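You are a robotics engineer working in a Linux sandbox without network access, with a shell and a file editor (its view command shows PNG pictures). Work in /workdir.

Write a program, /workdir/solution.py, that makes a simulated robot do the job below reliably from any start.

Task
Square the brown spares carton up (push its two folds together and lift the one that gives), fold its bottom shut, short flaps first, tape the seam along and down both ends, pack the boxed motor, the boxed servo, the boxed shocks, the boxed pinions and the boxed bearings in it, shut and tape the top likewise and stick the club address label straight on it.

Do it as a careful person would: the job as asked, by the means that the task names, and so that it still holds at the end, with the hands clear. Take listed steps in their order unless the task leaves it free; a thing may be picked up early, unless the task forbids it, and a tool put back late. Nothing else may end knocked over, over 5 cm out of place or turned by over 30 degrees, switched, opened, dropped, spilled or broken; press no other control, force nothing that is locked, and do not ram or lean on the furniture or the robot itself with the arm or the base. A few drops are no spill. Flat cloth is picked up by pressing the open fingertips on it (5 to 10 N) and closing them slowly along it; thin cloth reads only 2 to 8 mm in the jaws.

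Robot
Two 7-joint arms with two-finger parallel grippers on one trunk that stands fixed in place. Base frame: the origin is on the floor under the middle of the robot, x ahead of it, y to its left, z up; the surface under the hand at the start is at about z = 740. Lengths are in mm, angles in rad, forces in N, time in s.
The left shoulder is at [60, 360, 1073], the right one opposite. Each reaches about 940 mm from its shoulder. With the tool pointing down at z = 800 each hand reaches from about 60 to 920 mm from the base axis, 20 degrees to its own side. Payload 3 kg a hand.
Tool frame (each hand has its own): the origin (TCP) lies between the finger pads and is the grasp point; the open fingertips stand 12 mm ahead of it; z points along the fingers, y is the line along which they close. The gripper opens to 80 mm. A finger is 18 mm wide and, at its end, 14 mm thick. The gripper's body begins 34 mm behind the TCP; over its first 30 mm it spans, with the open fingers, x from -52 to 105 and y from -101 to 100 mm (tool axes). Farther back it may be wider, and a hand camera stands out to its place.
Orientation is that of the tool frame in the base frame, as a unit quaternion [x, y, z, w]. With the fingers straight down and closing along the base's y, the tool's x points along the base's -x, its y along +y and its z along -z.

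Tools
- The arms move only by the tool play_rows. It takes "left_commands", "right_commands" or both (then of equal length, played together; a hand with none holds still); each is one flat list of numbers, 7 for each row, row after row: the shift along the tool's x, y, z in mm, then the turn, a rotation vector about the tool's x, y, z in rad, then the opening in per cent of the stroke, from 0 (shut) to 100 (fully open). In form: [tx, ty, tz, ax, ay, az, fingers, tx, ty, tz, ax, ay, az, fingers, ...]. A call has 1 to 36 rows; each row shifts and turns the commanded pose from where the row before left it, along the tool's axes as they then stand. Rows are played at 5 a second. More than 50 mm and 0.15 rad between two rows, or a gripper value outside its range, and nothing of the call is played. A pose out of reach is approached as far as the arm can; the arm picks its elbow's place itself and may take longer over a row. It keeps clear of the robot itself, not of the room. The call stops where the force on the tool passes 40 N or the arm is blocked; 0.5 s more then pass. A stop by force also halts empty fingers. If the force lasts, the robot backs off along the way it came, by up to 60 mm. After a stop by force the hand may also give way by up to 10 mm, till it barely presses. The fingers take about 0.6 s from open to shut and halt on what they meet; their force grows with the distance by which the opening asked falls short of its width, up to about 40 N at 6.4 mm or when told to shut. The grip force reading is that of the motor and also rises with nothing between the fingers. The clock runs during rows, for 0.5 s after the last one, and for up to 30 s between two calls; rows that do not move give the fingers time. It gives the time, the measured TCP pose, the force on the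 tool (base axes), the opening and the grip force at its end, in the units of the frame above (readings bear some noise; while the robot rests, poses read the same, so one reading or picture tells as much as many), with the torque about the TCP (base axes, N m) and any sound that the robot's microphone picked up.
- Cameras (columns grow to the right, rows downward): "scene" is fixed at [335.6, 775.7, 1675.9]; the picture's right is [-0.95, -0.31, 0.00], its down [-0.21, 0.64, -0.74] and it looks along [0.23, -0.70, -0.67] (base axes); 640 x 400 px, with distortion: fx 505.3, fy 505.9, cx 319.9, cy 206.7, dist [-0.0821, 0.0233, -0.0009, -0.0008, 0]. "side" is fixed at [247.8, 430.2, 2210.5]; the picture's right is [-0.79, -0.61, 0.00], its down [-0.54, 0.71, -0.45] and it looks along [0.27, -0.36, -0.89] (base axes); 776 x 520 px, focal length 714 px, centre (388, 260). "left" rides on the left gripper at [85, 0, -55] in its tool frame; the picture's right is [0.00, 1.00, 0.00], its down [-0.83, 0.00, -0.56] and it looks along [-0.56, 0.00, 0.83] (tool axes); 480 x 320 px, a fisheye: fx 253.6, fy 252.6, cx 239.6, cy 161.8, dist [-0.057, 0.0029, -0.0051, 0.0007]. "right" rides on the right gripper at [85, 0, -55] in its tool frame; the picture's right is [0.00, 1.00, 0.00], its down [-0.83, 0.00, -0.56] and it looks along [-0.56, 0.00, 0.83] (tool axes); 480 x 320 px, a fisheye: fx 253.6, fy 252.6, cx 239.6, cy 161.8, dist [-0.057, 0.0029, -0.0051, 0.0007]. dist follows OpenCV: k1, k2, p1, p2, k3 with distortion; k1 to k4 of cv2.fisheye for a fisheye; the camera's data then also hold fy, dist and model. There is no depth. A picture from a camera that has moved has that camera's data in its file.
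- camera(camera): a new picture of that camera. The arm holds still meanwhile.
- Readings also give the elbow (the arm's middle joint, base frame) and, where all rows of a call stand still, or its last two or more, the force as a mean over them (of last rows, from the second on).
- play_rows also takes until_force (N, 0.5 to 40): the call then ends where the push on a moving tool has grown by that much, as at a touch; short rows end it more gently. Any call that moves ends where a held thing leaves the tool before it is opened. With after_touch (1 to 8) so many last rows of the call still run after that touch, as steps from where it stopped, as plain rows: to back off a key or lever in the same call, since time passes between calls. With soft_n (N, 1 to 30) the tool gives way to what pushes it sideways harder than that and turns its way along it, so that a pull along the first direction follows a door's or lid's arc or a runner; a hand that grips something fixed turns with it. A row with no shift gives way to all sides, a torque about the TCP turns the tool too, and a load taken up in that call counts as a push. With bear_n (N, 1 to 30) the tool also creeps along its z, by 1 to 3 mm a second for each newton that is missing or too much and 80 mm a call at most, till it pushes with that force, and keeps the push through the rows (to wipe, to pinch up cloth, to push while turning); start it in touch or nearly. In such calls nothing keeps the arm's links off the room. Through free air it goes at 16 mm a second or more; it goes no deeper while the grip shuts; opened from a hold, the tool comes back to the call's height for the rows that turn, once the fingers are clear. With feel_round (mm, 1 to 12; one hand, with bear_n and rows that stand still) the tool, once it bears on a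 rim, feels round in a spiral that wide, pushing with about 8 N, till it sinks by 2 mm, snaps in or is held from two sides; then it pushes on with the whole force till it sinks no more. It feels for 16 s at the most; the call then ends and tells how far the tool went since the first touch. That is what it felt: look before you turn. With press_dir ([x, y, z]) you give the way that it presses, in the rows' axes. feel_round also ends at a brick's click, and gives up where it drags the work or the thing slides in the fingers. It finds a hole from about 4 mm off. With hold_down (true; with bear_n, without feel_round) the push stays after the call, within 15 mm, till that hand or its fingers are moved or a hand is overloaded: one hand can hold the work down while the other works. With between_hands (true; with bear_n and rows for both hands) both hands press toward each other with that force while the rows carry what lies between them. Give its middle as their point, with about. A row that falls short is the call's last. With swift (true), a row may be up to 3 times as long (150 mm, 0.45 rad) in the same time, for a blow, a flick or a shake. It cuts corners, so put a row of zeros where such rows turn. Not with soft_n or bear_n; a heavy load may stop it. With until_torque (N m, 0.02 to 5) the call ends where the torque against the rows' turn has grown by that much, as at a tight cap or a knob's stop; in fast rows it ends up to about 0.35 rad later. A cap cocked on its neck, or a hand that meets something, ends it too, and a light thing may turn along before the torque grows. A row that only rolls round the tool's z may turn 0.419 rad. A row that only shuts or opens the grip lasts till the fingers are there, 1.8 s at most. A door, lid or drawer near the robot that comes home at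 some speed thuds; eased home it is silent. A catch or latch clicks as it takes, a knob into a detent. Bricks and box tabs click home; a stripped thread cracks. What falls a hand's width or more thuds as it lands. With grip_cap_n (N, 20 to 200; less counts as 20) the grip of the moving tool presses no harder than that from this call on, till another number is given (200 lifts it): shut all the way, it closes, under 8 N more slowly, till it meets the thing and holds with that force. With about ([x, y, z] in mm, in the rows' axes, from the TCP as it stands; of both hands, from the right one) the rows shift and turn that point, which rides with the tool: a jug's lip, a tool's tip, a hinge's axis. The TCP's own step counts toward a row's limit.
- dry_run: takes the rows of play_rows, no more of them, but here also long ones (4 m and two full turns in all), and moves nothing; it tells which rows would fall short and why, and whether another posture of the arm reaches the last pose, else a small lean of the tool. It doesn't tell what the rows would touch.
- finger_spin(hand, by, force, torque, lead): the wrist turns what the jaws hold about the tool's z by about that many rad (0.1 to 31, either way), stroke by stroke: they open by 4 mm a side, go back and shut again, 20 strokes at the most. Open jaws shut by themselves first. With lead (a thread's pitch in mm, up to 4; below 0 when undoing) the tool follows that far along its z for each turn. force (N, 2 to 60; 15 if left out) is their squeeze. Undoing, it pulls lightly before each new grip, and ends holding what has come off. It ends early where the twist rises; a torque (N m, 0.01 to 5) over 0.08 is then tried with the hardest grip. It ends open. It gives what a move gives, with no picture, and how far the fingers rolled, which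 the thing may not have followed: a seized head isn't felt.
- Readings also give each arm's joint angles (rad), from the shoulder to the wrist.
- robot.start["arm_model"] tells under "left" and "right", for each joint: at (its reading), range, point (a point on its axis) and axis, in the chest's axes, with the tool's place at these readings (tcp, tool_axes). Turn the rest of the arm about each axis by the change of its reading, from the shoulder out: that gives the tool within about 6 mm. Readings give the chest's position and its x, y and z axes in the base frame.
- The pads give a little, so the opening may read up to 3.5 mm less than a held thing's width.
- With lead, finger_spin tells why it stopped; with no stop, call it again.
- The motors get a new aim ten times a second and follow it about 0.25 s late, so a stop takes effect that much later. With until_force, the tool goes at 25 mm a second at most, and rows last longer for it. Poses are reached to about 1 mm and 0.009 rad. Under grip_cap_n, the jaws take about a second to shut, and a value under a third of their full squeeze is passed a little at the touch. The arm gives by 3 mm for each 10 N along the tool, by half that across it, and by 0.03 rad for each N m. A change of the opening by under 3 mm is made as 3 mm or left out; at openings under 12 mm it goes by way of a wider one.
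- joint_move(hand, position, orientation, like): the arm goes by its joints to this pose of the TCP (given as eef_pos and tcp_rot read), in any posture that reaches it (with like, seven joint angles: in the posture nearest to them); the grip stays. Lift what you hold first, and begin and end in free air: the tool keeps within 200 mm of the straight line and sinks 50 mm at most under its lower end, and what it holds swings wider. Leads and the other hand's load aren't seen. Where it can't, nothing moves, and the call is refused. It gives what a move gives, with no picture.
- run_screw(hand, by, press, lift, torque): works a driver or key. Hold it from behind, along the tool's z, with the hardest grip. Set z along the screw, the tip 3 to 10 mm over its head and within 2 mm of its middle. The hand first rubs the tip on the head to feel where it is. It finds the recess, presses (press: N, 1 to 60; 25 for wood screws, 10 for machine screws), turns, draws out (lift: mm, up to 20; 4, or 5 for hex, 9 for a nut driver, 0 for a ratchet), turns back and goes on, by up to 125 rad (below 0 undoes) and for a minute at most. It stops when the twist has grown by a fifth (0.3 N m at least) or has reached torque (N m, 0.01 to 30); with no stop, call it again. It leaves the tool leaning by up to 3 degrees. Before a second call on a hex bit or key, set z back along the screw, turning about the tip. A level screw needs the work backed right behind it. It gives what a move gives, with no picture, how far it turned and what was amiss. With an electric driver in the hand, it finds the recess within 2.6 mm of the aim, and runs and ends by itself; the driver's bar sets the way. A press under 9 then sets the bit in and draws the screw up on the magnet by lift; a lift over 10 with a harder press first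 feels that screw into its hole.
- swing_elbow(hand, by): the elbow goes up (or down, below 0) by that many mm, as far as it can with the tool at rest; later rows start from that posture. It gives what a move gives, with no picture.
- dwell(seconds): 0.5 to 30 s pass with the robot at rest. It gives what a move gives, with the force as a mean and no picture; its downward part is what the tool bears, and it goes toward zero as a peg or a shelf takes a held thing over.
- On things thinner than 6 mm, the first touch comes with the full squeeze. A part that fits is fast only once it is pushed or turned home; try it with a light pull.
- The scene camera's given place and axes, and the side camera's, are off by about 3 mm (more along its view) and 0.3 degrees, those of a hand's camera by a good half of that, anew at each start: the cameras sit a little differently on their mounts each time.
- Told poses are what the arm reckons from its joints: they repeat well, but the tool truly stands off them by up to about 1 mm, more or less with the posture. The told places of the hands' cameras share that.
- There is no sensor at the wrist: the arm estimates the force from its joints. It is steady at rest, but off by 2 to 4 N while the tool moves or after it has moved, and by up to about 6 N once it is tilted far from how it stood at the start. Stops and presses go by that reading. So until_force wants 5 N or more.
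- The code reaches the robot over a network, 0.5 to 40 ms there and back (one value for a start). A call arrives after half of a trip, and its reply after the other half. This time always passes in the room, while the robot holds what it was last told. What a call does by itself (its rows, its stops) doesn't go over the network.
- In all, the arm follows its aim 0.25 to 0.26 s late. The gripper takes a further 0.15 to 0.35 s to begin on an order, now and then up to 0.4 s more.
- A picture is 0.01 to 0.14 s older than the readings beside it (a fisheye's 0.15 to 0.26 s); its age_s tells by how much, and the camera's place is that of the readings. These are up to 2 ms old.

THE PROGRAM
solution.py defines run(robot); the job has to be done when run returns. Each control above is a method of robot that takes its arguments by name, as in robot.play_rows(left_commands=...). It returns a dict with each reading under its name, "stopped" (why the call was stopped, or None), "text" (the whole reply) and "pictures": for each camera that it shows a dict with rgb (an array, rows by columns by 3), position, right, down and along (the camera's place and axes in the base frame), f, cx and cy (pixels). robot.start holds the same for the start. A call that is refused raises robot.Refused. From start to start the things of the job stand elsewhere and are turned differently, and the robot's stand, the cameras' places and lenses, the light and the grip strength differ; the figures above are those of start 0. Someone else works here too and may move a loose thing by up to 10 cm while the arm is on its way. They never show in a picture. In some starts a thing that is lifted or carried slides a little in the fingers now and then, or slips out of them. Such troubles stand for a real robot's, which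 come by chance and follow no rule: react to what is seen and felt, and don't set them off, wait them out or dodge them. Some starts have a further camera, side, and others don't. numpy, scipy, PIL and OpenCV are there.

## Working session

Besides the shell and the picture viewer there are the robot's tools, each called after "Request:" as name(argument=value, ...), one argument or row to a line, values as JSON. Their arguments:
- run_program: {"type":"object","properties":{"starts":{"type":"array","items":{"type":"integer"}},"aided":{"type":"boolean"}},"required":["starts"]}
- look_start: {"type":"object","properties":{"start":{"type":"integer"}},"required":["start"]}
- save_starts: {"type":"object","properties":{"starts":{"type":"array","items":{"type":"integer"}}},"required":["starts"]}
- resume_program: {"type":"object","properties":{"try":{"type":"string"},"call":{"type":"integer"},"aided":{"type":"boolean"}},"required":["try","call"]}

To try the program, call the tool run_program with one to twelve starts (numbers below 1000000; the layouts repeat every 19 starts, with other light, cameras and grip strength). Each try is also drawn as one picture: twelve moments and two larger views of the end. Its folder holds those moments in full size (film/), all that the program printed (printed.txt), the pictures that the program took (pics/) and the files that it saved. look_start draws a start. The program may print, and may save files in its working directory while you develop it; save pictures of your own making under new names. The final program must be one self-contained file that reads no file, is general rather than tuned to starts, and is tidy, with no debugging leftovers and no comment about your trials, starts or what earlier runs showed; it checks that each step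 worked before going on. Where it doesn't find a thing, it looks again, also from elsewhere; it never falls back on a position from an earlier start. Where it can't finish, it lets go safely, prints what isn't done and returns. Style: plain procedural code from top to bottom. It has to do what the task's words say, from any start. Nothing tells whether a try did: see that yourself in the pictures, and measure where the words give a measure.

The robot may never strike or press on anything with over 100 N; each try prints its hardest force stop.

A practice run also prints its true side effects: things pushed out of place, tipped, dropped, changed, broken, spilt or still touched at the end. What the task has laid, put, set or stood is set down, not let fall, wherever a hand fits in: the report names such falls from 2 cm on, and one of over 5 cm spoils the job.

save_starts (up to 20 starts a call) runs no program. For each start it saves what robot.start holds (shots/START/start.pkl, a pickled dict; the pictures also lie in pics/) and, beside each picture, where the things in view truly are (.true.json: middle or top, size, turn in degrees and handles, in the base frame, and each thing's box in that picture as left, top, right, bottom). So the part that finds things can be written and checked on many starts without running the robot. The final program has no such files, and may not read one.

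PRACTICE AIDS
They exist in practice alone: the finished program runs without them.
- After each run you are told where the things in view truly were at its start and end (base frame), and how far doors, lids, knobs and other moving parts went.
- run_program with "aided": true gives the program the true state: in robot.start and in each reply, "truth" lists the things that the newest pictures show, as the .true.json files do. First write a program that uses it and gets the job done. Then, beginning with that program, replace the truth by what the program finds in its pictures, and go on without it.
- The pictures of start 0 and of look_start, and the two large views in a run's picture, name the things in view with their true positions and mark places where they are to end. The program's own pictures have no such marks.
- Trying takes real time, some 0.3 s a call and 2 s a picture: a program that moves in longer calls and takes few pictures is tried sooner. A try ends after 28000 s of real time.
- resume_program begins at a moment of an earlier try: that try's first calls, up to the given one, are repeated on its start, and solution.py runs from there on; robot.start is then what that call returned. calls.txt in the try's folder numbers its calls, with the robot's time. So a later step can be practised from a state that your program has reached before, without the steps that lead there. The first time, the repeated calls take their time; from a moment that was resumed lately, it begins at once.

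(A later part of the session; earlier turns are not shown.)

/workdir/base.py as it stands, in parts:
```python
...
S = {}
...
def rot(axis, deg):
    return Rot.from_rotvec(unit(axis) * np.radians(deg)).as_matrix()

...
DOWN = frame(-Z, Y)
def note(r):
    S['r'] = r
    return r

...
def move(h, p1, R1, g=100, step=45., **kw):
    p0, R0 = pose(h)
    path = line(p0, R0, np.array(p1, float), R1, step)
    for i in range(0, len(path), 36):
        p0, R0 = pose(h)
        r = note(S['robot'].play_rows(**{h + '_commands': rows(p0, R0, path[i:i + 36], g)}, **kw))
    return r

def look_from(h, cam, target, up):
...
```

Request:
run_program(
  starts=[0],
  aided=true,
)

```text
start 0: the program crashed; ended at 2 s after 2 calls; force stops 0; side effects: none; picture: runs/002_start0/film.png
truly, at the start (base frame, mm): brown spares carton middle [579.0, -102.0, 742.0], turned -98.0 degrees; boxed motor middle [764.0, 147.0, 760.0], turned 52.0 degrees; brown spares carton inside top [535.0, -96.0, 813.0], turned -98.0 degrees; boxed servo middle [583.0, 72.0, 753.0], turned -121.0 degrees; boxed shocks middle [799.0, -30.0, 751.0], turned -124.0 degrees; boxed pinions middle [690.0, 38.0, 750.0], turned 177.0 degrees; boxed bearings middle [499.0, 125.0, 752.0], turned -94.0 degrees; club address label middle [870.0, 179.0, 815.0], turned -86.0 degrees; front left buggy wheel middle [583.0, 675.0, 802.0], turned to -0.0 degrees (shut 0.0, open 360.0); brown spares carton back wall middle [560.0, -240.0, 751.0], turned to 178.0 degrees (shut 90.0, open 0.0); brown spares carton back top flap middle [646.0, -252.0, 751.0], turned to 0.0 degrees (shut 90.0, open 0.0); brown spares carton back bottom flap middle [475.0, -229.0, 751.0], turned to 0.0 degrees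 (shut 90.0, open 0.0); gold thumb nut middle [562.0, 577.0, 746.0], turned -90.0 degrees; brown spares carton left wall middle [583.0, -72.0, 748.0], turned to 2.0 degrees (shut 90.0, open 0.0); brown spares carton front top flap middle [665.0, -113.0, 742.0], turned to 0.0 degrees (shut 90.0, open 0.0); brown spares carton left top flap middle [665.0, -83.0, 748.0], turned to 0.0 degrees (shut 90.0, open 0.0)
truly, at the end (base frame, mm): brown spares carton middle [579.0, -102.0, 742.0], turned -98.0 degrees; boxed motor middle [764.0, 147.0, 760.0], turned 52.0 degrees; brown spares carton inside top [535.0, -96.0, 813.0], turned -98.0 degrees; boxed servo middle [583.0, 72.0, 753.0], turned -121.0 degrees; boxed shocks middle [799.0, -30.0, 751.0], turned -124.0 degrees; boxed pinions middle [690.0, 38.0, 750.0], turned 177.0 degrees; boxed bearings middle [499.0, 125.0, 752.0], turned -94.0 degrees; club address label middle [870.0, 179.0, 815.0], turned -86.0 degrees; front left buggy wheel middle [583.0, 675.0, 802.0], turned to -0.0 degrees (shut 0.0, open 360.0); carton leaflet middle [1021.0, -174.0, 873.0], turned -88.0 degrees; brown spares carton front top flap middle [665.0, -113.0, 742.0], turned to 0.0 degrees (shut 90.0, open 0.0); brown spares carton left top flap middle [665.0, -83.0, 748.0], turned to 0.0 degrees (shut 90.0, open 0.0); brown spares carton back top flap middle [646.0, -252.0, 751.0], turned to 0.0 degrees (shut 90.0, open 0.0); gold thumb nut middle [562.0, 577.0, 746.0], turned -90.0 degrees; red tape gun middle [724.0, -398.0, 769.0], turned 10.0 degrees; gold thumb nut middle [562.0, 513.0, 746.0], turned -90.0 degrees
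truly, parts that move: front left buggy wheel turns from 0 (shut) to 360 (open) degrees: -0 at the start, -0 to -0 on the way, -0 at the end; brown spares carton back wall turns from 90 (shut) to 0 (open) degrees: 178 at the start, 178 to 178 on the way, 178 at the end; brown spares carton back top flap turns from 90 (shut) to 0 (open) degrees: 0 at the start, 0 to 0 on the way, 0 at the end; brown spares carton back bottom flap turns from 90 (shut) to 0 (open) degrees: 0 at the start, 0 to 0 on the way, 0 at the end; brown spares carton left wall turns from 90 (shut) to 0 (open) degrees: 2 at the start, 2 to 2 on the way, 2 at the end; brown spares carton front top flap turns from 90 (shut) to 0 (open) degrees: 0 at the start, 0 to 0 on the way, 0 at the end; brown spares carton left top flap turns from 90 (shut) to 0 (open) degrees: 0 at the start, 0 to 0 on the way, 0 at the end
 carton front top flap', 'centre': [665.0, -113.0, 742.0], 'handles': [[692.0, -117.0, 742.0]], 'moves': 'turns', 'axis': [-0.13, -0.99, 0.0], 'pivot': [629.0, -109.0, 742.0], 'now': 0.0, 'shut_open': [90.0, 0.0]}, {'name': 'brown spares carton left top flap', 'centre': [665.0, -83.0, 748.0], 'handles': [[692.0, -87.0, 748.0]], 'moves': 'turns', 'axis': [0.13, 0.99, -0.03], 'pivot': [629.0, -78.0, 748.0], 'now': 0.0, 'shut_open': [90.0, 0.0]}]
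[ 778.94278205 -170.         1028.54479365] clock: 1.6
left_eef_pos: [371.9, 640.7, 1019.8]
left_tcp_rot: [-0.001, 1.0, 0.0, 0.0]
left_wrist_force: [0.5, 0.7, 0.4]
left_ft_torque: [-0.09, -0.03, -0.14]
left_gripper_width: 80.1
left_grasp_force: 0.0
left_joint angles: [-0.74, -0.321, 0.009, 2.557, 0.003, 0.906, -0.733]
left_elbow: [45.0, 345.0, 1398.9]
right_eef_pos: [778.9, -170.5, 1029.0]
right_tcp_rot: [0.001, 0.984, 0.001, 0.176]
right_wrist_force: [-2.1, -3.0, 1.7]
right_ft_torque: [0.4, -0.1, -0.01]
right_gripper_width: 80.1
right_grasp_force: 0.0
right_joint angles: [0.243, 0.476, 0.033, 1.62, -0.164, 0.709, 0.379]
right_elbow: [271.0, -305.1, 1315.9]
right joints allow a turn about the tool's z of: [2.269, -4.363]
chest position: [-0.4, 0.1, 1073.1]
chest axes: [[1.0, 0.0, 0.0003], [0.0, 1.0, 0.0], [-0.0003, 0.0, 1.0]] [] dict_keys(['stopped', 'text', 'clock', 'left_eef_pos', 'left_tcp_rot', 'left_wrist_force', 'left_ft_torque', 'left_gripper_width', 'left_grasp_force', 'left_joint angles', 'left_elbow', 'right_eef_pos', 'right_tcp_rot', 'right_wrist_force', 'right_ft_torque', 'right_gripper_width', 'right_grasp_force', 'right_joint angles', 'right_elbow', "right joints allow a turn about the tool's z of", 'chest position', 'chest axes', 'truth', 'pictures'])
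taken
Traceback (most recent call last):
  File "solution.py", line 71, in run
    shot('right', [640, -400, 980], [720, -400, 760], [-1, 0, 0])
    ~~~~^^^^^^^^^^^^^^^^^^^^^^^^^^^^^^^^^^^^^^^^^^^^^^^^^^^^^^^^^
  File "solution.py", line 65, in shot
    r = move(h, p, R)
  File "solution.py", line 43, in move
    p0, R0 = pose(h)
             ~~~~^^^
  File "solution.py", line 27, in pose
    return np.array(r[h + '_eef_pos'], float), Rot.from_quat(r[h + '_tcp_rot']).as_matrix()
                    ~^^^^^^^^^^^^^^^^
KeyError: 'right_eef_pos'
```

```bash
cd /workdir; cat > exp.py <<'EOF'
def run(robot):
    S['robot'] = robot
    note(robot.start)
    def shot(h, cam, target, up):
        p, R = look_from(h, np.array(cam, float), target, up)
        r = move(h, p, R)
        c = robot.camera(camera=h)
        print(np.round(p), r[h + '_eef_pos'], r['stopped'], list(c))
    shot('right', [760, -170, 1030], [1021, -174, 873], [-1, 0, 0])
    shot('right', [640, -400, 980], [720, -400, 760], [-1, 0, 0])
    shot('right', [770, -400, 960], [790, -400, 760], [-1, 0, 0])
    shot('right', [720, -240, 900], [720, -400, 760], [-1, 0, 0])
    shot('right', [720, -540, 940], [720, -400, 760], [-1, 0, 0])
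    shot('right', [540, -400, 930], [680, -400, 760], [-1, 0, 0])
    shot('left', [720, 180, 980], [870, 180, 810], [-1, 0, 0])
    shot('right', [450, -150, 1050], [570, -170, 740], [-1, 0, 0])
EOF
cat base.py exp.py > solution.py
cat > mont.py <<'EOF'
import sys,glob
from PIL import Image, ImageDraw
# usage: mont.py out scale cols files...
out,scale,cols=sys.argv[1],float(sys.argv[2]),int(sys.argv[3])
fs=sys.argv[4:]
ims=[Image.open(f).convert('RGB') for f in fs]
ims=[im.resize((int(im.width*scale),int(im.height*scale)),Image.LANCZOS) for im in ims]
w=max(i.width for i in ims);h=max(i.height for i in ims)
W=Image.new('RGB',(w*cols,h*((len(ims)+cols-1)//cols)))
for j,(im,f) in enumerate(zip(ims,fs)):
    ImageDraw.Draw(im).text((3,3),f.split('/')[-1][:-4],fill=(255,255,0))
    W.paste(im,((j%cols)*w,(j//cols)*h))
W.save(out)
EOF
```

```text
(no output)
```

Request:
run_program(
  starts=[0],
)

```text
start 0: the program ran to its end; ended at 19 s after 16 calls; force stops 0; side effects: none; picture: runs/003_start0/film.png
truly, at the start (base frame, mm): brown spares carton middle [579.0, -102.0, 742.0], turned -98.0 degrees; boxed motor middle [764.0, 147.0, 760.0], turned 52.0 degrees; brown spares carton inside top [535.0, -96.0, 813.0], turned -98.0 degrees; boxed servo middle [583.0, 72.0, 753.0], turned -121.0 degrees; boxed shocks middle [799.0, -30.0, 751.0], turned -124.0 degrees; boxed pinions middle [690.0, 38.0, 750.0], turned 177.0 degrees; boxed bearings middle [499.0, 125.0, 752.0], turned -94.0 degrees; club address label middle [870.0, 179.0, 815.0], turned -86.0 degrees; front left buggy wheel middle [583.0, 675.0, 802.0], turned to -0.0 degrees (shut 0.0, open 360.0); brown spares carton back wall middle [560.0, -240.0, 751.0], turned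 to 178.0 degrees (shut 90.0, open 0.0); brown spares carton back top flap middle [646.0, -252.0, 751.0], turned to 0.0 degrees (shut 90.0, open 0.0); brown spares carton back bottom flap middle [475.0, -229.0, 751.0], turned to 0.0 degrees (shut 90.0, open 0.0); gold thumb nut middle [562.0, 577.0, 746.0], turned -90.0 degrees; brown spares carton left wall middle [583.0, -72.0, 748.0], turned to 2.0 degrees (shut 90.0, open 0.0); brown spares carton front top flap middle [665.0, -113.0, 742.0], turned to 0.0 degrees (shut 90.0, open 0.0); brown spares carton left top flap middle [665.0, -83.0, 748.0], turned to 0.0 degrees (shut 90.0, open 0.0)
truly, at the end (base frame, mm): brown spares carton middle [579.0, -102.0, 742.0], turned -98.0 degrees; boxed motor middle [764.0, 147.0, 760.0], turned 52.0 degrees; brown spares carton inside top [535.0, -96.0, 813.0], turned -98.0 degrees; boxed servo middle [583.0, 72.0, 753.0], turned -121.0 degrees; boxed shocks middle [799.0, -30.0, 751.0], turned -124.0 degrees; boxed pinions middle [690.0, 38.0, 750.0], turned 177.0 degrees; boxed bearings middle [499.0, 125.0, 752.0], turned -94.0 degrees; club address label middle [870.0, 179.0, 815.0], turned -86.0 degrees; label feeder middle [896.0, 181.0, 777.0], turned -86.0 degrees; red finned motor clamp middle [782.0, 257.0, 757.0], turned -90.0 degrees; silver buggy motor middle [762.0, 321.0, 758.0], turned 0.0 degrees; brown spares carton back bottom flap middle [475.0, -229.0, 751.0], turned to 0.0 degrees (shut 90.0, open 0.0); brown spares carton back wall middle [560.0, -240.0, 751.0], turned to 178.0 degrees (shut 90.0, open 0.0); brown spares carton front bottom flap middle [493.0, -90.0, 742.0], turned to 0.0 degrees (shut 90.0, open 0.0); brown spares carton left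 bottom flap middle [501.0, -61.0, 748.0], turned to 0.0 degrees (shut 90.0, open 0.0); brown spares carton left wall middle [583.0, -72.0, 748.0], turned to 2.0 degrees (shut 90.0, open 0.0)
truly, parts that move: front left buggy wheel turns from 0 (shut) to 360 (open) degrees: -0 at the start, -0 to -0 on the way, -0 at the end; brown spares carton back wall turns from 90 (shut) to 0 (open) degrees: 178 at the start, 178 to 178 on the way, 178 at the end; brown spares carton back top flap turns from 90 (shut) to 0 (open) degrees: 0 at the start, 0 to 0 on the way, 0 at the end; brown spares carton back bottom flap turns from 90 (shut) to 0 (open) degrees: 0 at the start, 0 to 0 on the way, 0 at the end; brown spares carton left wall turns from 90 (shut) to 0 (open) degrees: 2 at the start, 2 to 2 on the way, 2 at the end; brown spares carton front top flap turns from 90 (shut) to 0 (open) degrees: 0 at the start, 0 to 0 on the way, 0 at the end; brown spares carton left top flap turns from 90 (shut) to 0 (open) degrees: 0 at the start, 0 to 0 on the way, 0 at the end; brown spares carton right top flap turns from 90 (shut) to 0 (open) degrees: -0 at the start, -0 to -0 on the way, -0 at the end
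[ 860. -170. 1016.] [860.0, -172.3, 1016.2] None ['stopped', 'text', 'taken', 'pictures']
[ 709. -400.  906.] [708.8, -398.5, 904.5] None ['stopped', 'text', 'taken', 'pictures']
[ 818. -400.  871.] [777.0, -399.2, 883.8] None ['stopped', 'text', 'taken', 'pictures']
[ 759. -310.  839.] [772.7, -387.0, 877.4] None ['stopped', 'text', 'taken', 'pictures']
[ 759. -483.  866.] [769.7, -394.3, 876.3] None ['stopped', 'text', 'taken', 'pictures']
[ 630. -400.  883.] [629.4, -399.7, 882.6] None ['stopped', 'text', 'taken', 'pictures']
[811. 180. 936.] [811.2, 180.7, 936.8] None ['stopped', 'text', 'taken', 'pictures']
[ 520. -155.  977.] [519.9, -155.5, 978.0] None ['stopped', 'text', 'taken', 'pictures']
```

```bash
cd /workdir; ls runs/003_start0 runs/003_start0/pics runs/003_start0/film; cat runs/003_start0/calls.txt | cut -c1-200; python3 mont.py v/a.png 2 2 $(ls runs/003_start0/pics/*.png | grep -v 000_ | sed -n '1p;2p;3p;6p;7p;8p')
```

```text
runs/003_start0:
calls.txt
film
film.png
pics
printed.txt
solution.py

runs/003_start0/film:
00_0s.png
01_0s.png
02_5s.png
03_5s.png
04_5s.png
05_12s.png
06_12s.png
07_19s.png
08_19s.png
09_19s.png
10_19s.png
11_19s.png

runs/003_start0/pics:
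000_left.json
000_left.png
000_right.json
000_right.png
000_scene.json
000_scene.png
000_side.json
000_side.png
002_right.json
002_right.png
005_right.json
005_right.png
007_right.json
007_right.png
009_right.json
009_right.png
011_right.json
011_right.png
014_right.json
014_right.png
016_left.json
016_left.png
019_right.json
019_right.png
1 2.7 s play_rows
2 2.7 s camera
3 5.4 s play_rows
4 5.4 s camera
5 6.8 s play_rows
6 6.9 s camera
7 8.1 s play_rows
8 8.2 s camera
9 8.9 s play_rows
10 8.9 s camera
11 11.6 s play_rows
12 11.7 s camera
13 15.9 s play_rows
14 16.0 s camera
15 18.7 s play_rows
16 18.8 s camera
```

View /workdir/v/a.png

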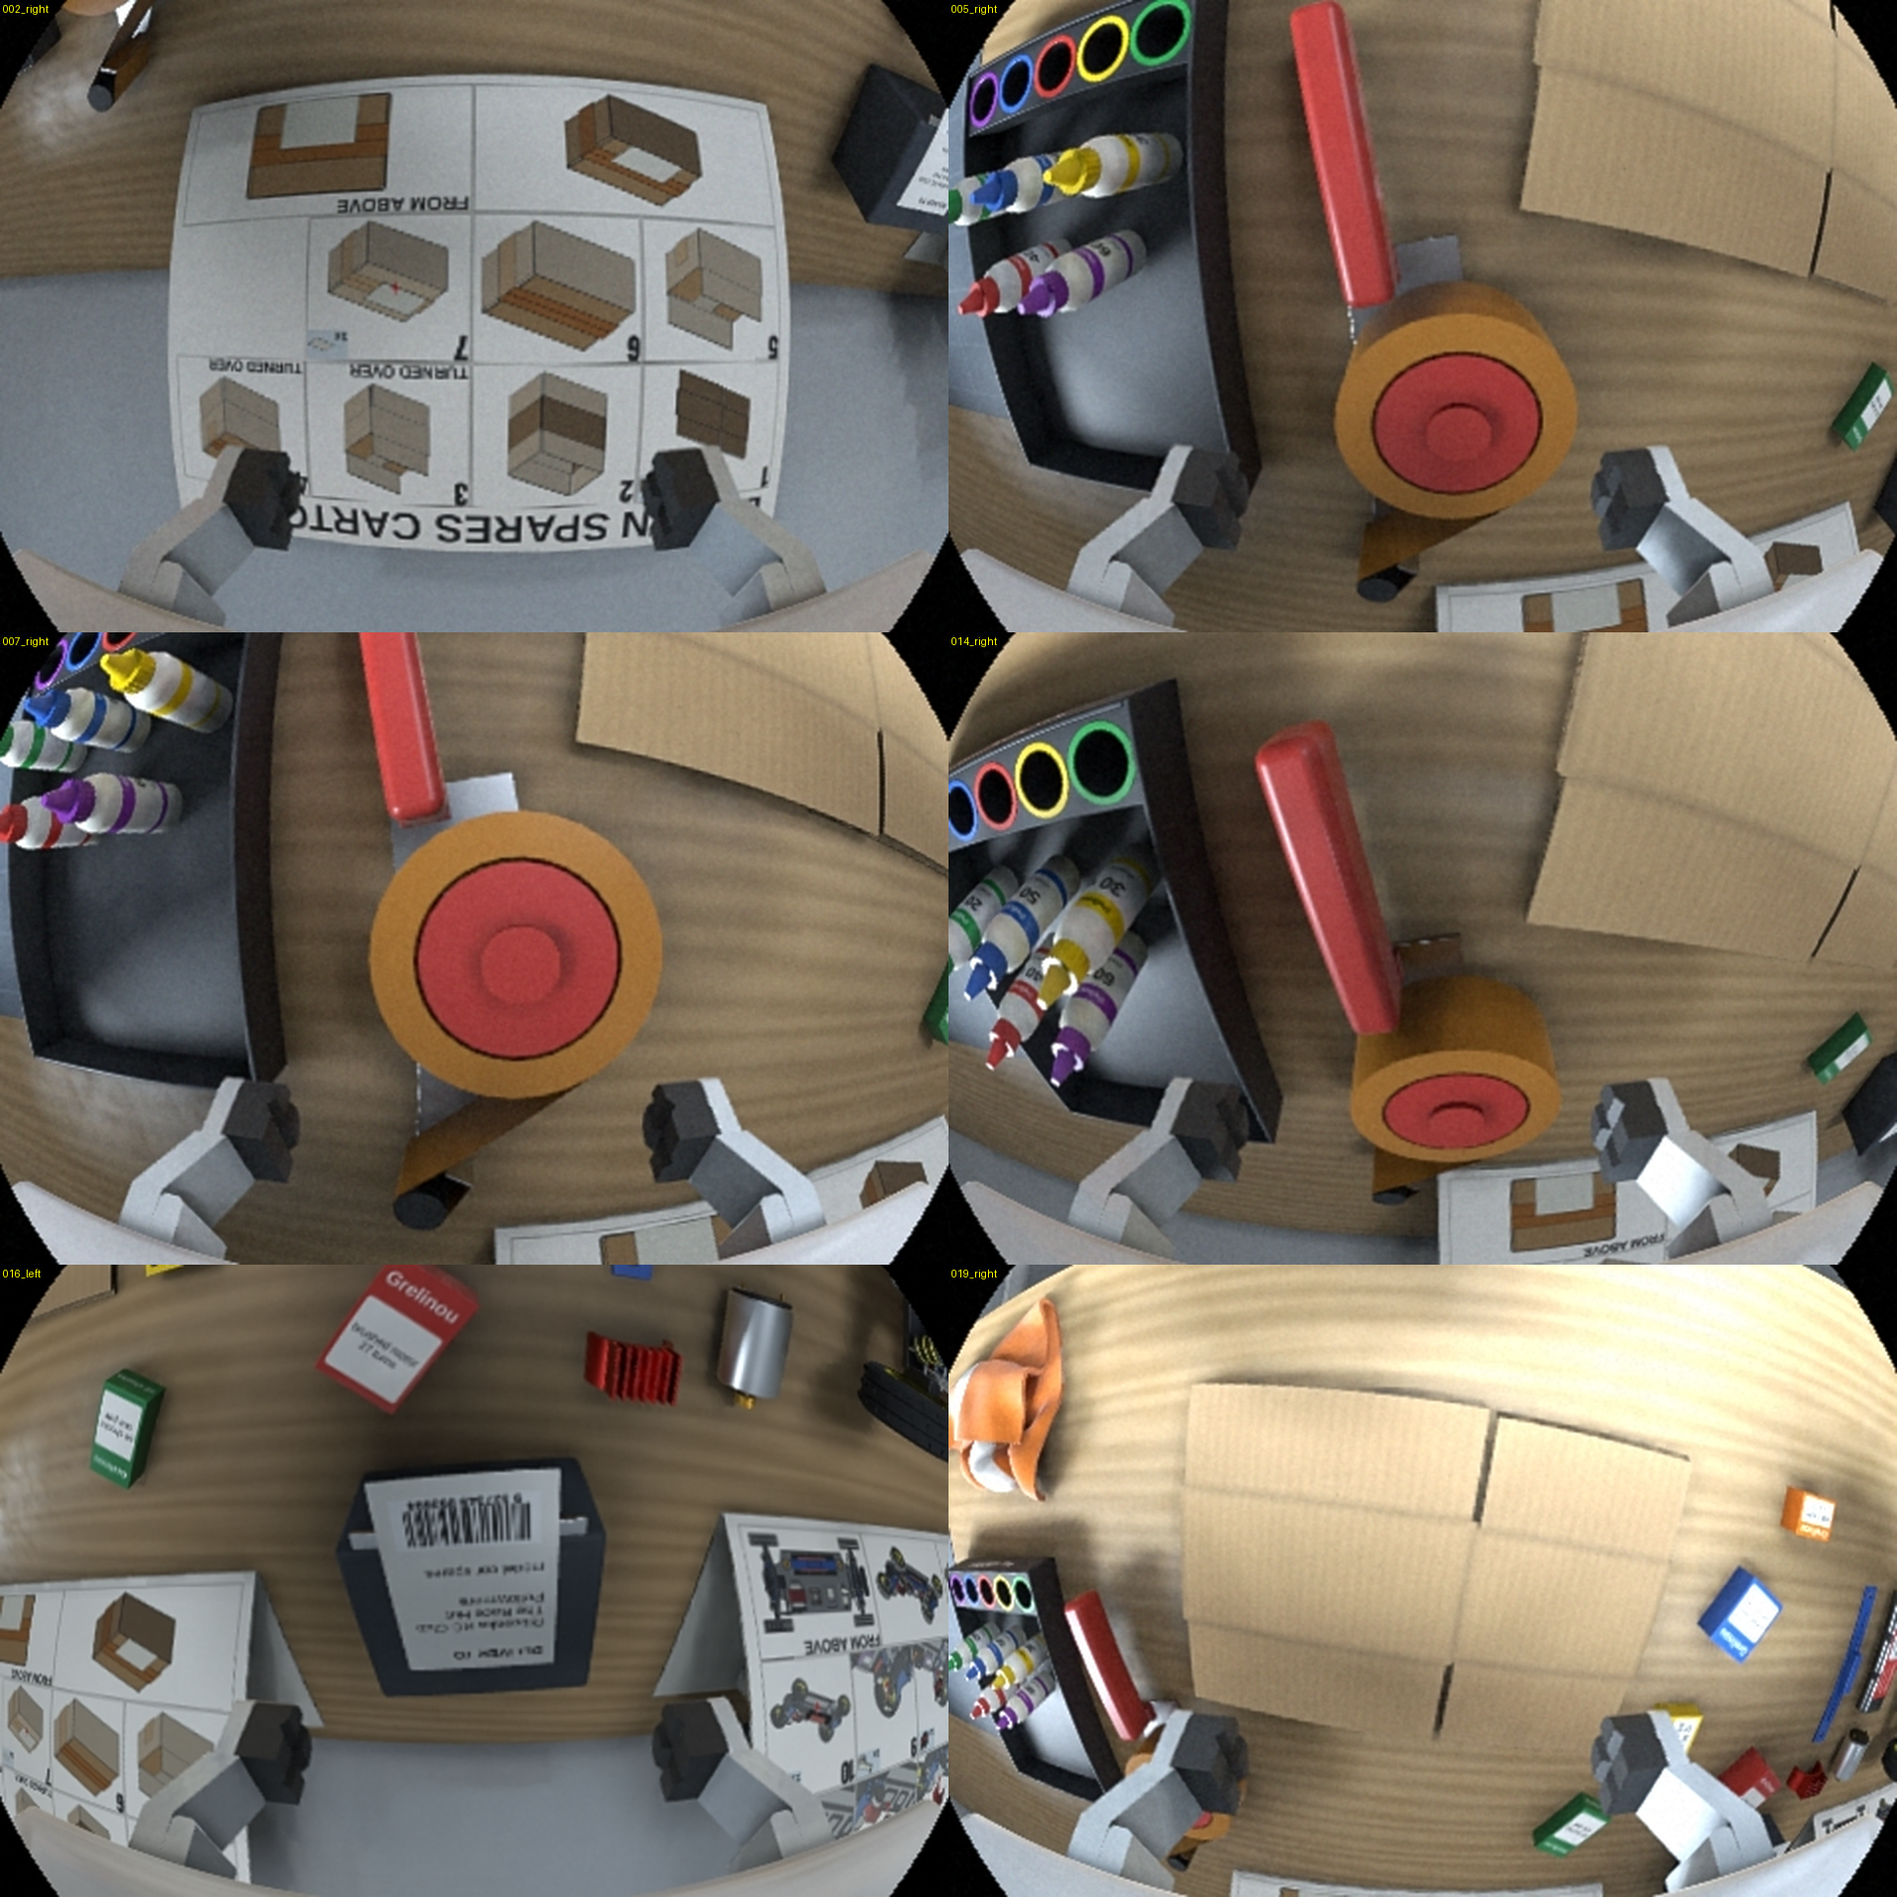

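```bash
cd /workdir; python3 -c "
from PIL import Image
im=Image.open('runs/003_start0/pics/002_right.png').rotate(180).crop((70,30,410,290)); im=im.resize((1360,1040),Image.BICUBIC); im.save('v/a.png')
"
cat > kin.py <<'EOF'
import pickle, numpy as np
from scipy.spatial.transform import Rotation as Rot
s=pickle.load(open('/workdir/shots/0/start.pkl','rb'))
for h in ('left','right'):
    m=s['arm_model'][h]
    P=np.array(m['point']);A=np.array(m['axis']);A/=np.linalg.norm(A,axis=1)[:,None]
    tcp=np.array(m['tcp']);T=np.array(m['tool_axes']).T
    # bring to zero configuration
    for i in range(7):
        R=Rot.from_rotvec(-A[i]*m['at'][i]).as_matrix();c=P[i].copy()
        P[i+1:]=(P[i+1:]-c)@R.T+c;A[i+1:]=A[i+1:]@R.T;tcp=R@(tcp-c)+c;T=R@T
    print(h);print(np.round(P,1));print(np.round(A,3));print(tcp);print(np.round(T,3))
EOF
python3 kin.py
```

```text
left
[[ 60.  360.    0. ]
 [ 60.  360.    0. ]
 [ 60.  360.1 316. ]
 [142.5 359.9 316. ]
 [ 59.9 360.  700. ]
 [ 59.9 360.  700. ]
 [-28.  360.  807.1]]
[[ 0.  0. -1.]
 [ 0.  1.  0.]
 [ 0.  0. -1.]
 [ 0.  1.  0.]
 [ 0. -0. -1.]
 [ 0.  1. -0.]
 [ 0.  0. -1.]]
[-28.00481645 360.05226939 907.05905748]
[[ 1.  0. -0.]
 [-0.  1. -0.]
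 [-0.  0.  1.]]
right
[[  60.  -360.     0. ]
 [  60.  -360.     0. ]
 [  60.  -360.   316. ]
 [ 142.5 -360.   316. ]
 [  60.  -360.   700. ]
 [  60.  -360.   700. ]
 [ -28.1 -360.   807. ]]
[[ 0.  0.  1.]
 [-0.  1.  0.]
 [-0. -0.  1.]
 [-0.  1. -0.]
 [ 0.  0.  1.]
 [-0.  1. -0.]
 [ 0. -0.  1.]]
[ -28.07890441 -360.01025561  907.03942606]
[[ 1. -0.  0.]
 [ 0.  1. -0.]
 [-0.  0.  1.]]
```

View /workdir/v/a.png

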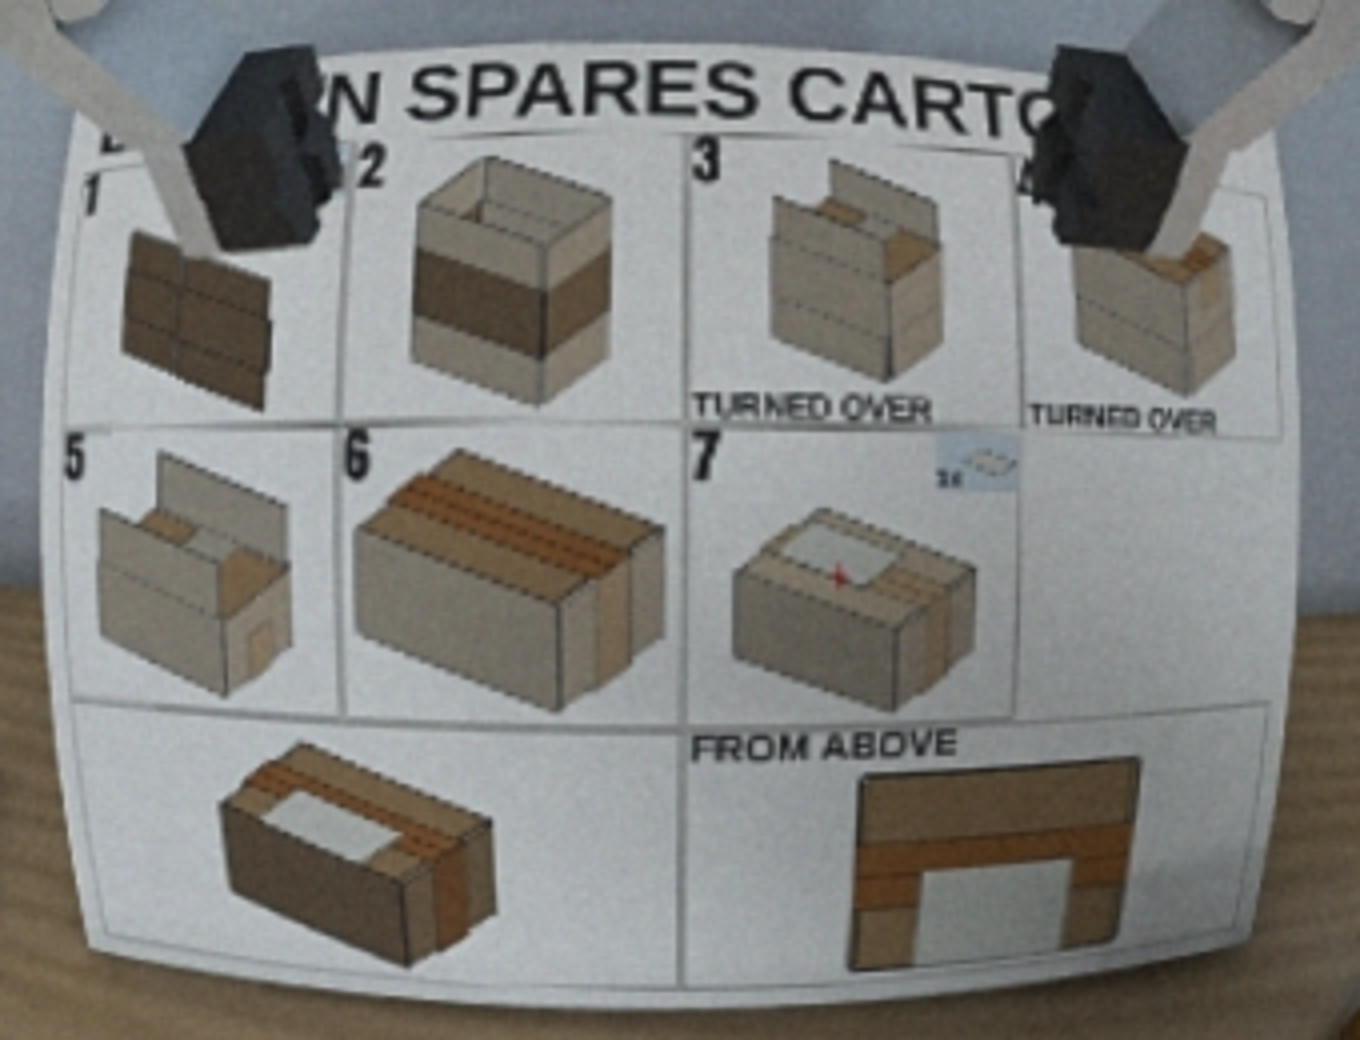

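```bash
cd /workdir; cat > ik.py <<'EOF'
import numpy as np
from scipy.spatial.transform import Rotation as Rot
P0=np.array([[0,0,0],[0,0,0],[0,0,316],[82.5,0,316],[0,0,700],[0,0,700],[-88,0,807.]]);T0=np.array([-88,0,907.])
LO=np.array([-2.86234,-1.72788,-2.86234,0.10472,-2.86234,-0.57596,-3.64774]);HI=np.array([2.86234,1.72788,2.86234,3.03687,2.86234,3.12414,2.07694])
def axes(h):
    s=-1. if h=='left' else 1.
    return np.array([[0,0,s],[0,1,0],[0,0,s],[0,1,0],[0,0,s],[0,1,0],[0,0,s]],float)
def sh(h): return np.array([60,360. if h=='left' else -360.,1073])
def _r(a,t):
    c,s=np.cos(t),np.sin(t)
    if a[1]: return np.array([[c,0,s],[0,1,0],[-s,0,c]])
    s*=a[2]; return np.array([[c,-s,0],[s,c,0],[0,0,1]])
def fk(h,q):
    A=axes(h);R=np.eye(3);t=sh(h).copy();P=[];W=[]
    for i in range(7):
        P.append(R@P0[i]+t);W.append(R@A[i]);R=R@_r(A[i],q[i]);t=P[-1]-R@P0[i]
    return R@T0+t,R,np.array(P),np.array(W)
def ik(h,p,R,q,it=60,null=0.0):
    q=np.array(q,float)
    for k in range(it):
        t,Q,P,W=fk(h,q)
        e=np.r_[(p-t)/300,Rot.from_matrix(R@Q.T).as_rotvec()]
        J=np.vstack([np.cross(W,t-P).T/300,W.T])
        m=np.minimum(q-LO,HI-q); w=np.clip(m/0.3,0.02,1)
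        Jw=J*w; Ji=(Jw.T)@np.linalg.inv(Jw@J.T+1e-4*np.eye(6))
        d=Ji@e
        if null and k<it-10:
            g=np.where(q-LO<0.7,0.7-(q-LO),0)-np.where(HI-q<0.7,0.7-(HI-q),0)
            Jp=np.linalg.pinv(J); d+=null*(g-Jp@J@g)
        n=np.abs(d).max()
        if n>0.3:d*=0.3/n
        q=np.clip(q+d,LO,HI)
        if n<1e-4:break
    t,Q,P,W=fk(h,q)
    return q,np.linalg.norm(p-t),np.linalg.norm(Rot.from_matrix(R@Q.T).as_rotvec())
def margin(q): return np.minimum(q-LO,HI-q).min()
def sols(h,p,R,n=20,seed=0):
    rg=np.random.default_rng(seed);out=[]
    for i in range(n):
        q=np.array([0,0.3,0,1.8,0,1.,-0.8])+rg.normal(size=7)*[0.6,0.4,0.6,0.4,1.3,0.7,1.5]
        q,e,a=ik(h,p,R,np.clip(q,LO+.1,HI-.1),null=0.3)
        if e<1 and a<0.01: out.append(q)
    return sorted(out,key=lambda q:-margin(q))
if __name__=='__main__':
    print(fk('right',[0.243,0.476,0.033,1.62,-0.164,0.709,0.379])[0],fk('left',[-0.74,-0.321,0.009,2.557,0.003,0.906,-0.733])[0])
EOF
python3 ik.py
cat > exp.py <<'EOF'
def run(robot):
    S['robot'] = robot
    note(robot.start)
    def go(h,p,R,g=100,**k):
        r = move(h, p, R,g,**k)
        print(h,np.round(p), r[h + '_eef_pos'], r['stopped'],r[h+'_joint angles'])
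    p, R = look_from('left', np.array([500, 200, 1070.]), [500,-100,1070], [0,0,1])
    # left camera looks along -y, upside down picture avoided by choice of up
    go('left',[450,300,1050],DOWN)
    go('left',p,R)
    go('right',[500,-60,1000],DOWN)
    robot.camera(camera='left')
    go('right',[500,-60,1000],rot(Z,-45)@DOWN)
    robot.camera(camera='left')
    go('right',[500,-60,1000],rot(Z,-90)@DOWN)
    robot.camera(camera='left')
    go('right',[500,-60,1000],rot(Z,-90)@DOWN,0)
    robot.camera(camera='left')
    go('right',[500,-60,1000],rot(Z,0)@DOWN,0)
    go('right',[500,-30,1070],rot(X,80)@DOWN,100)
    robot.camera(camera='left')
    go('right',[500,-60,1000],rot(Z,0)@DOWN,0)
    go('right',[500,-60,1000],rot(Z,70)@DOWN,100)
    robot.camera(camera='left')
EOF
cat base.py exp.py > solution.py
```

```text
[ 779.03621201 -170.03311483 1029.38640823] [ 372.34340087  640.10901553 1019.74565437]
```

Request:
run_program(
  starts=[0],
)

```text
start 0: the program ran to its end; ended at 26 s after 16 calls; force stops 0; side effects: none; picture: runs/004_start0/film.png
truly, at the start (base frame, mm): brown spares carton middle [579.0, -102.0, 742.0], turned -98.0 degrees; boxed motor middle [764.0, 147.0, 760.0], turned 52.0 degrees; brown spares carton inside top [535.0, -96.0, 813.0], turned -98.0 degrees; boxed servo middle [583.0, 72.0, 753.0], turned -121.0 degrees; boxed shocks middle [799.0, -30.0, 751.0], turned -124.0 degrees; boxed pinions middle [690.0, 38.0, 750.0], turned 177.0 degrees; boxed bearings middle [499.0, 125.0, 752.0], turned -94.0 degrees; club address label middle [870.0, 179.0, 815.0], turned -86.0 degrees; front left buggy wheel middle [583.0, 675.0, 802.0], turned to -0.0 degrees (shut 0.0, open 360.0); brown spares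 carton back wall middle [560.0, -240.0, 751.0], turned to 178.0 degrees (shut 90.0, open 0.0); brown spares carton back top flap middle [646.0, -252.0, 751.0], turned to 0.0 degrees (shut 90.0, open 0.0); brown spares carton back bottom flap middle [475.0, -229.0, 751.0], turned to 0.0 degrees (shut 90.0, open 0.0); gold thumb nut middle [562.0, 577.0, 746.0], turned -90.0 degrees; brown spares carton left wall middle [583.0, -72.0, 748.0], turned to 2.0 degrees (shut 90.0, open 0.0); brown spares carton front top flap middle [665.0, -113.0, 742.0], turned to 0.0 degrees (shut 90.0, open 0.0); brown spares carton left top flap middle [665.0, -83.0, 748.0], turned to 0.0 degrees (shut 90.0, open 0.0)
truly, at the end (base frame, mm): brown spares carton middle [579.0, -102.0, 742.0], turned -98.0 degrees; boxed motor middle [764.0, 147.0, 760.0], turned 52.0 degrees; brown spares carton inside top [535.0, -96.0, 813.0], turned -98.0 degrees; boxed servo middle [583.0, 72.0, 753.0], turned -121.0 degrees; boxed shocks middle [799.0, -30.0, 751.0], turned -124.0 degrees; boxed pinions middle [690.0, 38.0, 750.0], turned 177.0 degrees; boxed bearings middle [499.0, 125.0, 752.0], turned -94.0 degrees; club address label middle [870.0, 179.0, 815.0], turned -86.0 degrees; brown spares carton left bottom flap middle [501.0, -61.0, 748.0], turned to 0.0 degrees (shut 90.0, open 0.0); brown spares carton front bottom flap middle [493.0, -90.0, 742.0], turned to 0.0 degrees (shut 90.0, open 0.0); brown spares carton left wall middle [583.0, -72.0, 748.0], turned to 2.0 degrees (shut 90.0, open 0.0); brown spares carton left top flap middle [665.0, -83.0, 748.0], turned to 0.0 degrees (shut 90.0, open 0.0); brown spares carton back bottom flap middle [475.0, -229.0, 751.0], turned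 to 0.0 degrees (shut 90.0, open 0.0); brown spares carton front top flap middle [665.0, -113.0, 742.0], turned to 0.0 degrees (shut 90.0, open 0.0); brown spares carton back wall middle [560.0, -240.0, 751.0], turned to 178.0 degrees (shut 90.0, open 0.0); brown spares carton back top flap middle [646.0, -252.0, 751.0], turned to 0.0 degrees (shut 90.0, open 0.0)
truly, parts that move: front left buggy wheel turns from 0 (shut) to 360 (open) degrees: -0 at the start, -0 to -0 on the way, -0 at the end; brown spares carton back wall turns from 90 (shut) to 0 (open) degrees: 178 at the start, 178 to 178 on the way, 178 at the end; brown spares carton back top flap turns from 90 (shut) to 0 (open) degrees: 0 at the start, 0 to 0 on the way, 0 at the end; brown spares carton back bottom flap turns from 90 (shut) to 0 (open) degrees: 0 at the start, 0 to 0 on the way, 0 at the end; brown spares carton left wall turns from 90 (shut) to 0 (open) degrees: 2 at the start, 2 to 2 on the way, 2 at the end; brown spares carton front top flap turns from 90 (shut) to 0 (open) degrees: 0 at the start, 0 to 0 on the way, 0 at the end; brown spares carton left top flap turns from 90 (shut) to 0 (open) degrees: 0 at the start, 0 to 0 on the way, 0 at the end; rear left buggy wheel turns from 0 (shut) to 360 (open) degrees: -0 at the start, -0 to -0 on the way, -0 at the end
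left [ 450  300 1050] [450.0, 299.1, 1050.6] None [-0.37, -0.506, 0.499, 2.574, 0.272, 1.038, -0.066]
left [ 500.  107. 1031.] [499.9, 107.4, 1031.4] None [-0.435, 0.52, 0.524, 2.363, 1.707, 1.894, 0.33]
right [ 500  -60 1000] [499.5, -60.2, 1000.6] None [0.372, 0.04, 0.229, 2.215, -0.014, 0.892, 0.613]
right [ 500  -60 1000] [500.2, -60.0, 999.8] None [0.382, 0.04, 0.215, 2.217, -0.005, 0.885, 1.389]
right [ 500  -60 1000] [500.9, -60.3, 999.9] None [2.035, 0.682, -1.576, 2.162, 0.771, 1.124, 1.634]
right [ 500  -60 1000] [499.6, -59.5, 999.7] None [2.04, 0.681, -1.578, 2.164, 0.771, 1.124, 1.634]
right [ 500  -60 1000] [500.1, -60.6, 999.9] None [2.002, 0.305, -1.454, 2.197, 0.382, 0.948, 0.316]
right [ 500  -30 1070] [499.8, -29.4, 1069.8] None [2.386, 0.023, -2.042, 2.395, 1.719, 1.225, -0.813]
right [ 500  -60 1000] [500.1, -60.2, 1000.6] None [2.039, 0.489, -1.525, 2.182, 0.578, 1.019, 0.195]
right [ 500  -60 1000] [500.5, -60.7, 999.7] None [1.937, 0.194, -1.368, 2.208, 0.241, 0.911, -0.808]
```

```bash
cd /workdir; d=$(ls -d runs/* | tail -1); python3 mont.py v/a.png 1.6 2 $(ls $d/pics/*.png | grep -v 000_)
```

```text
(no output)
```

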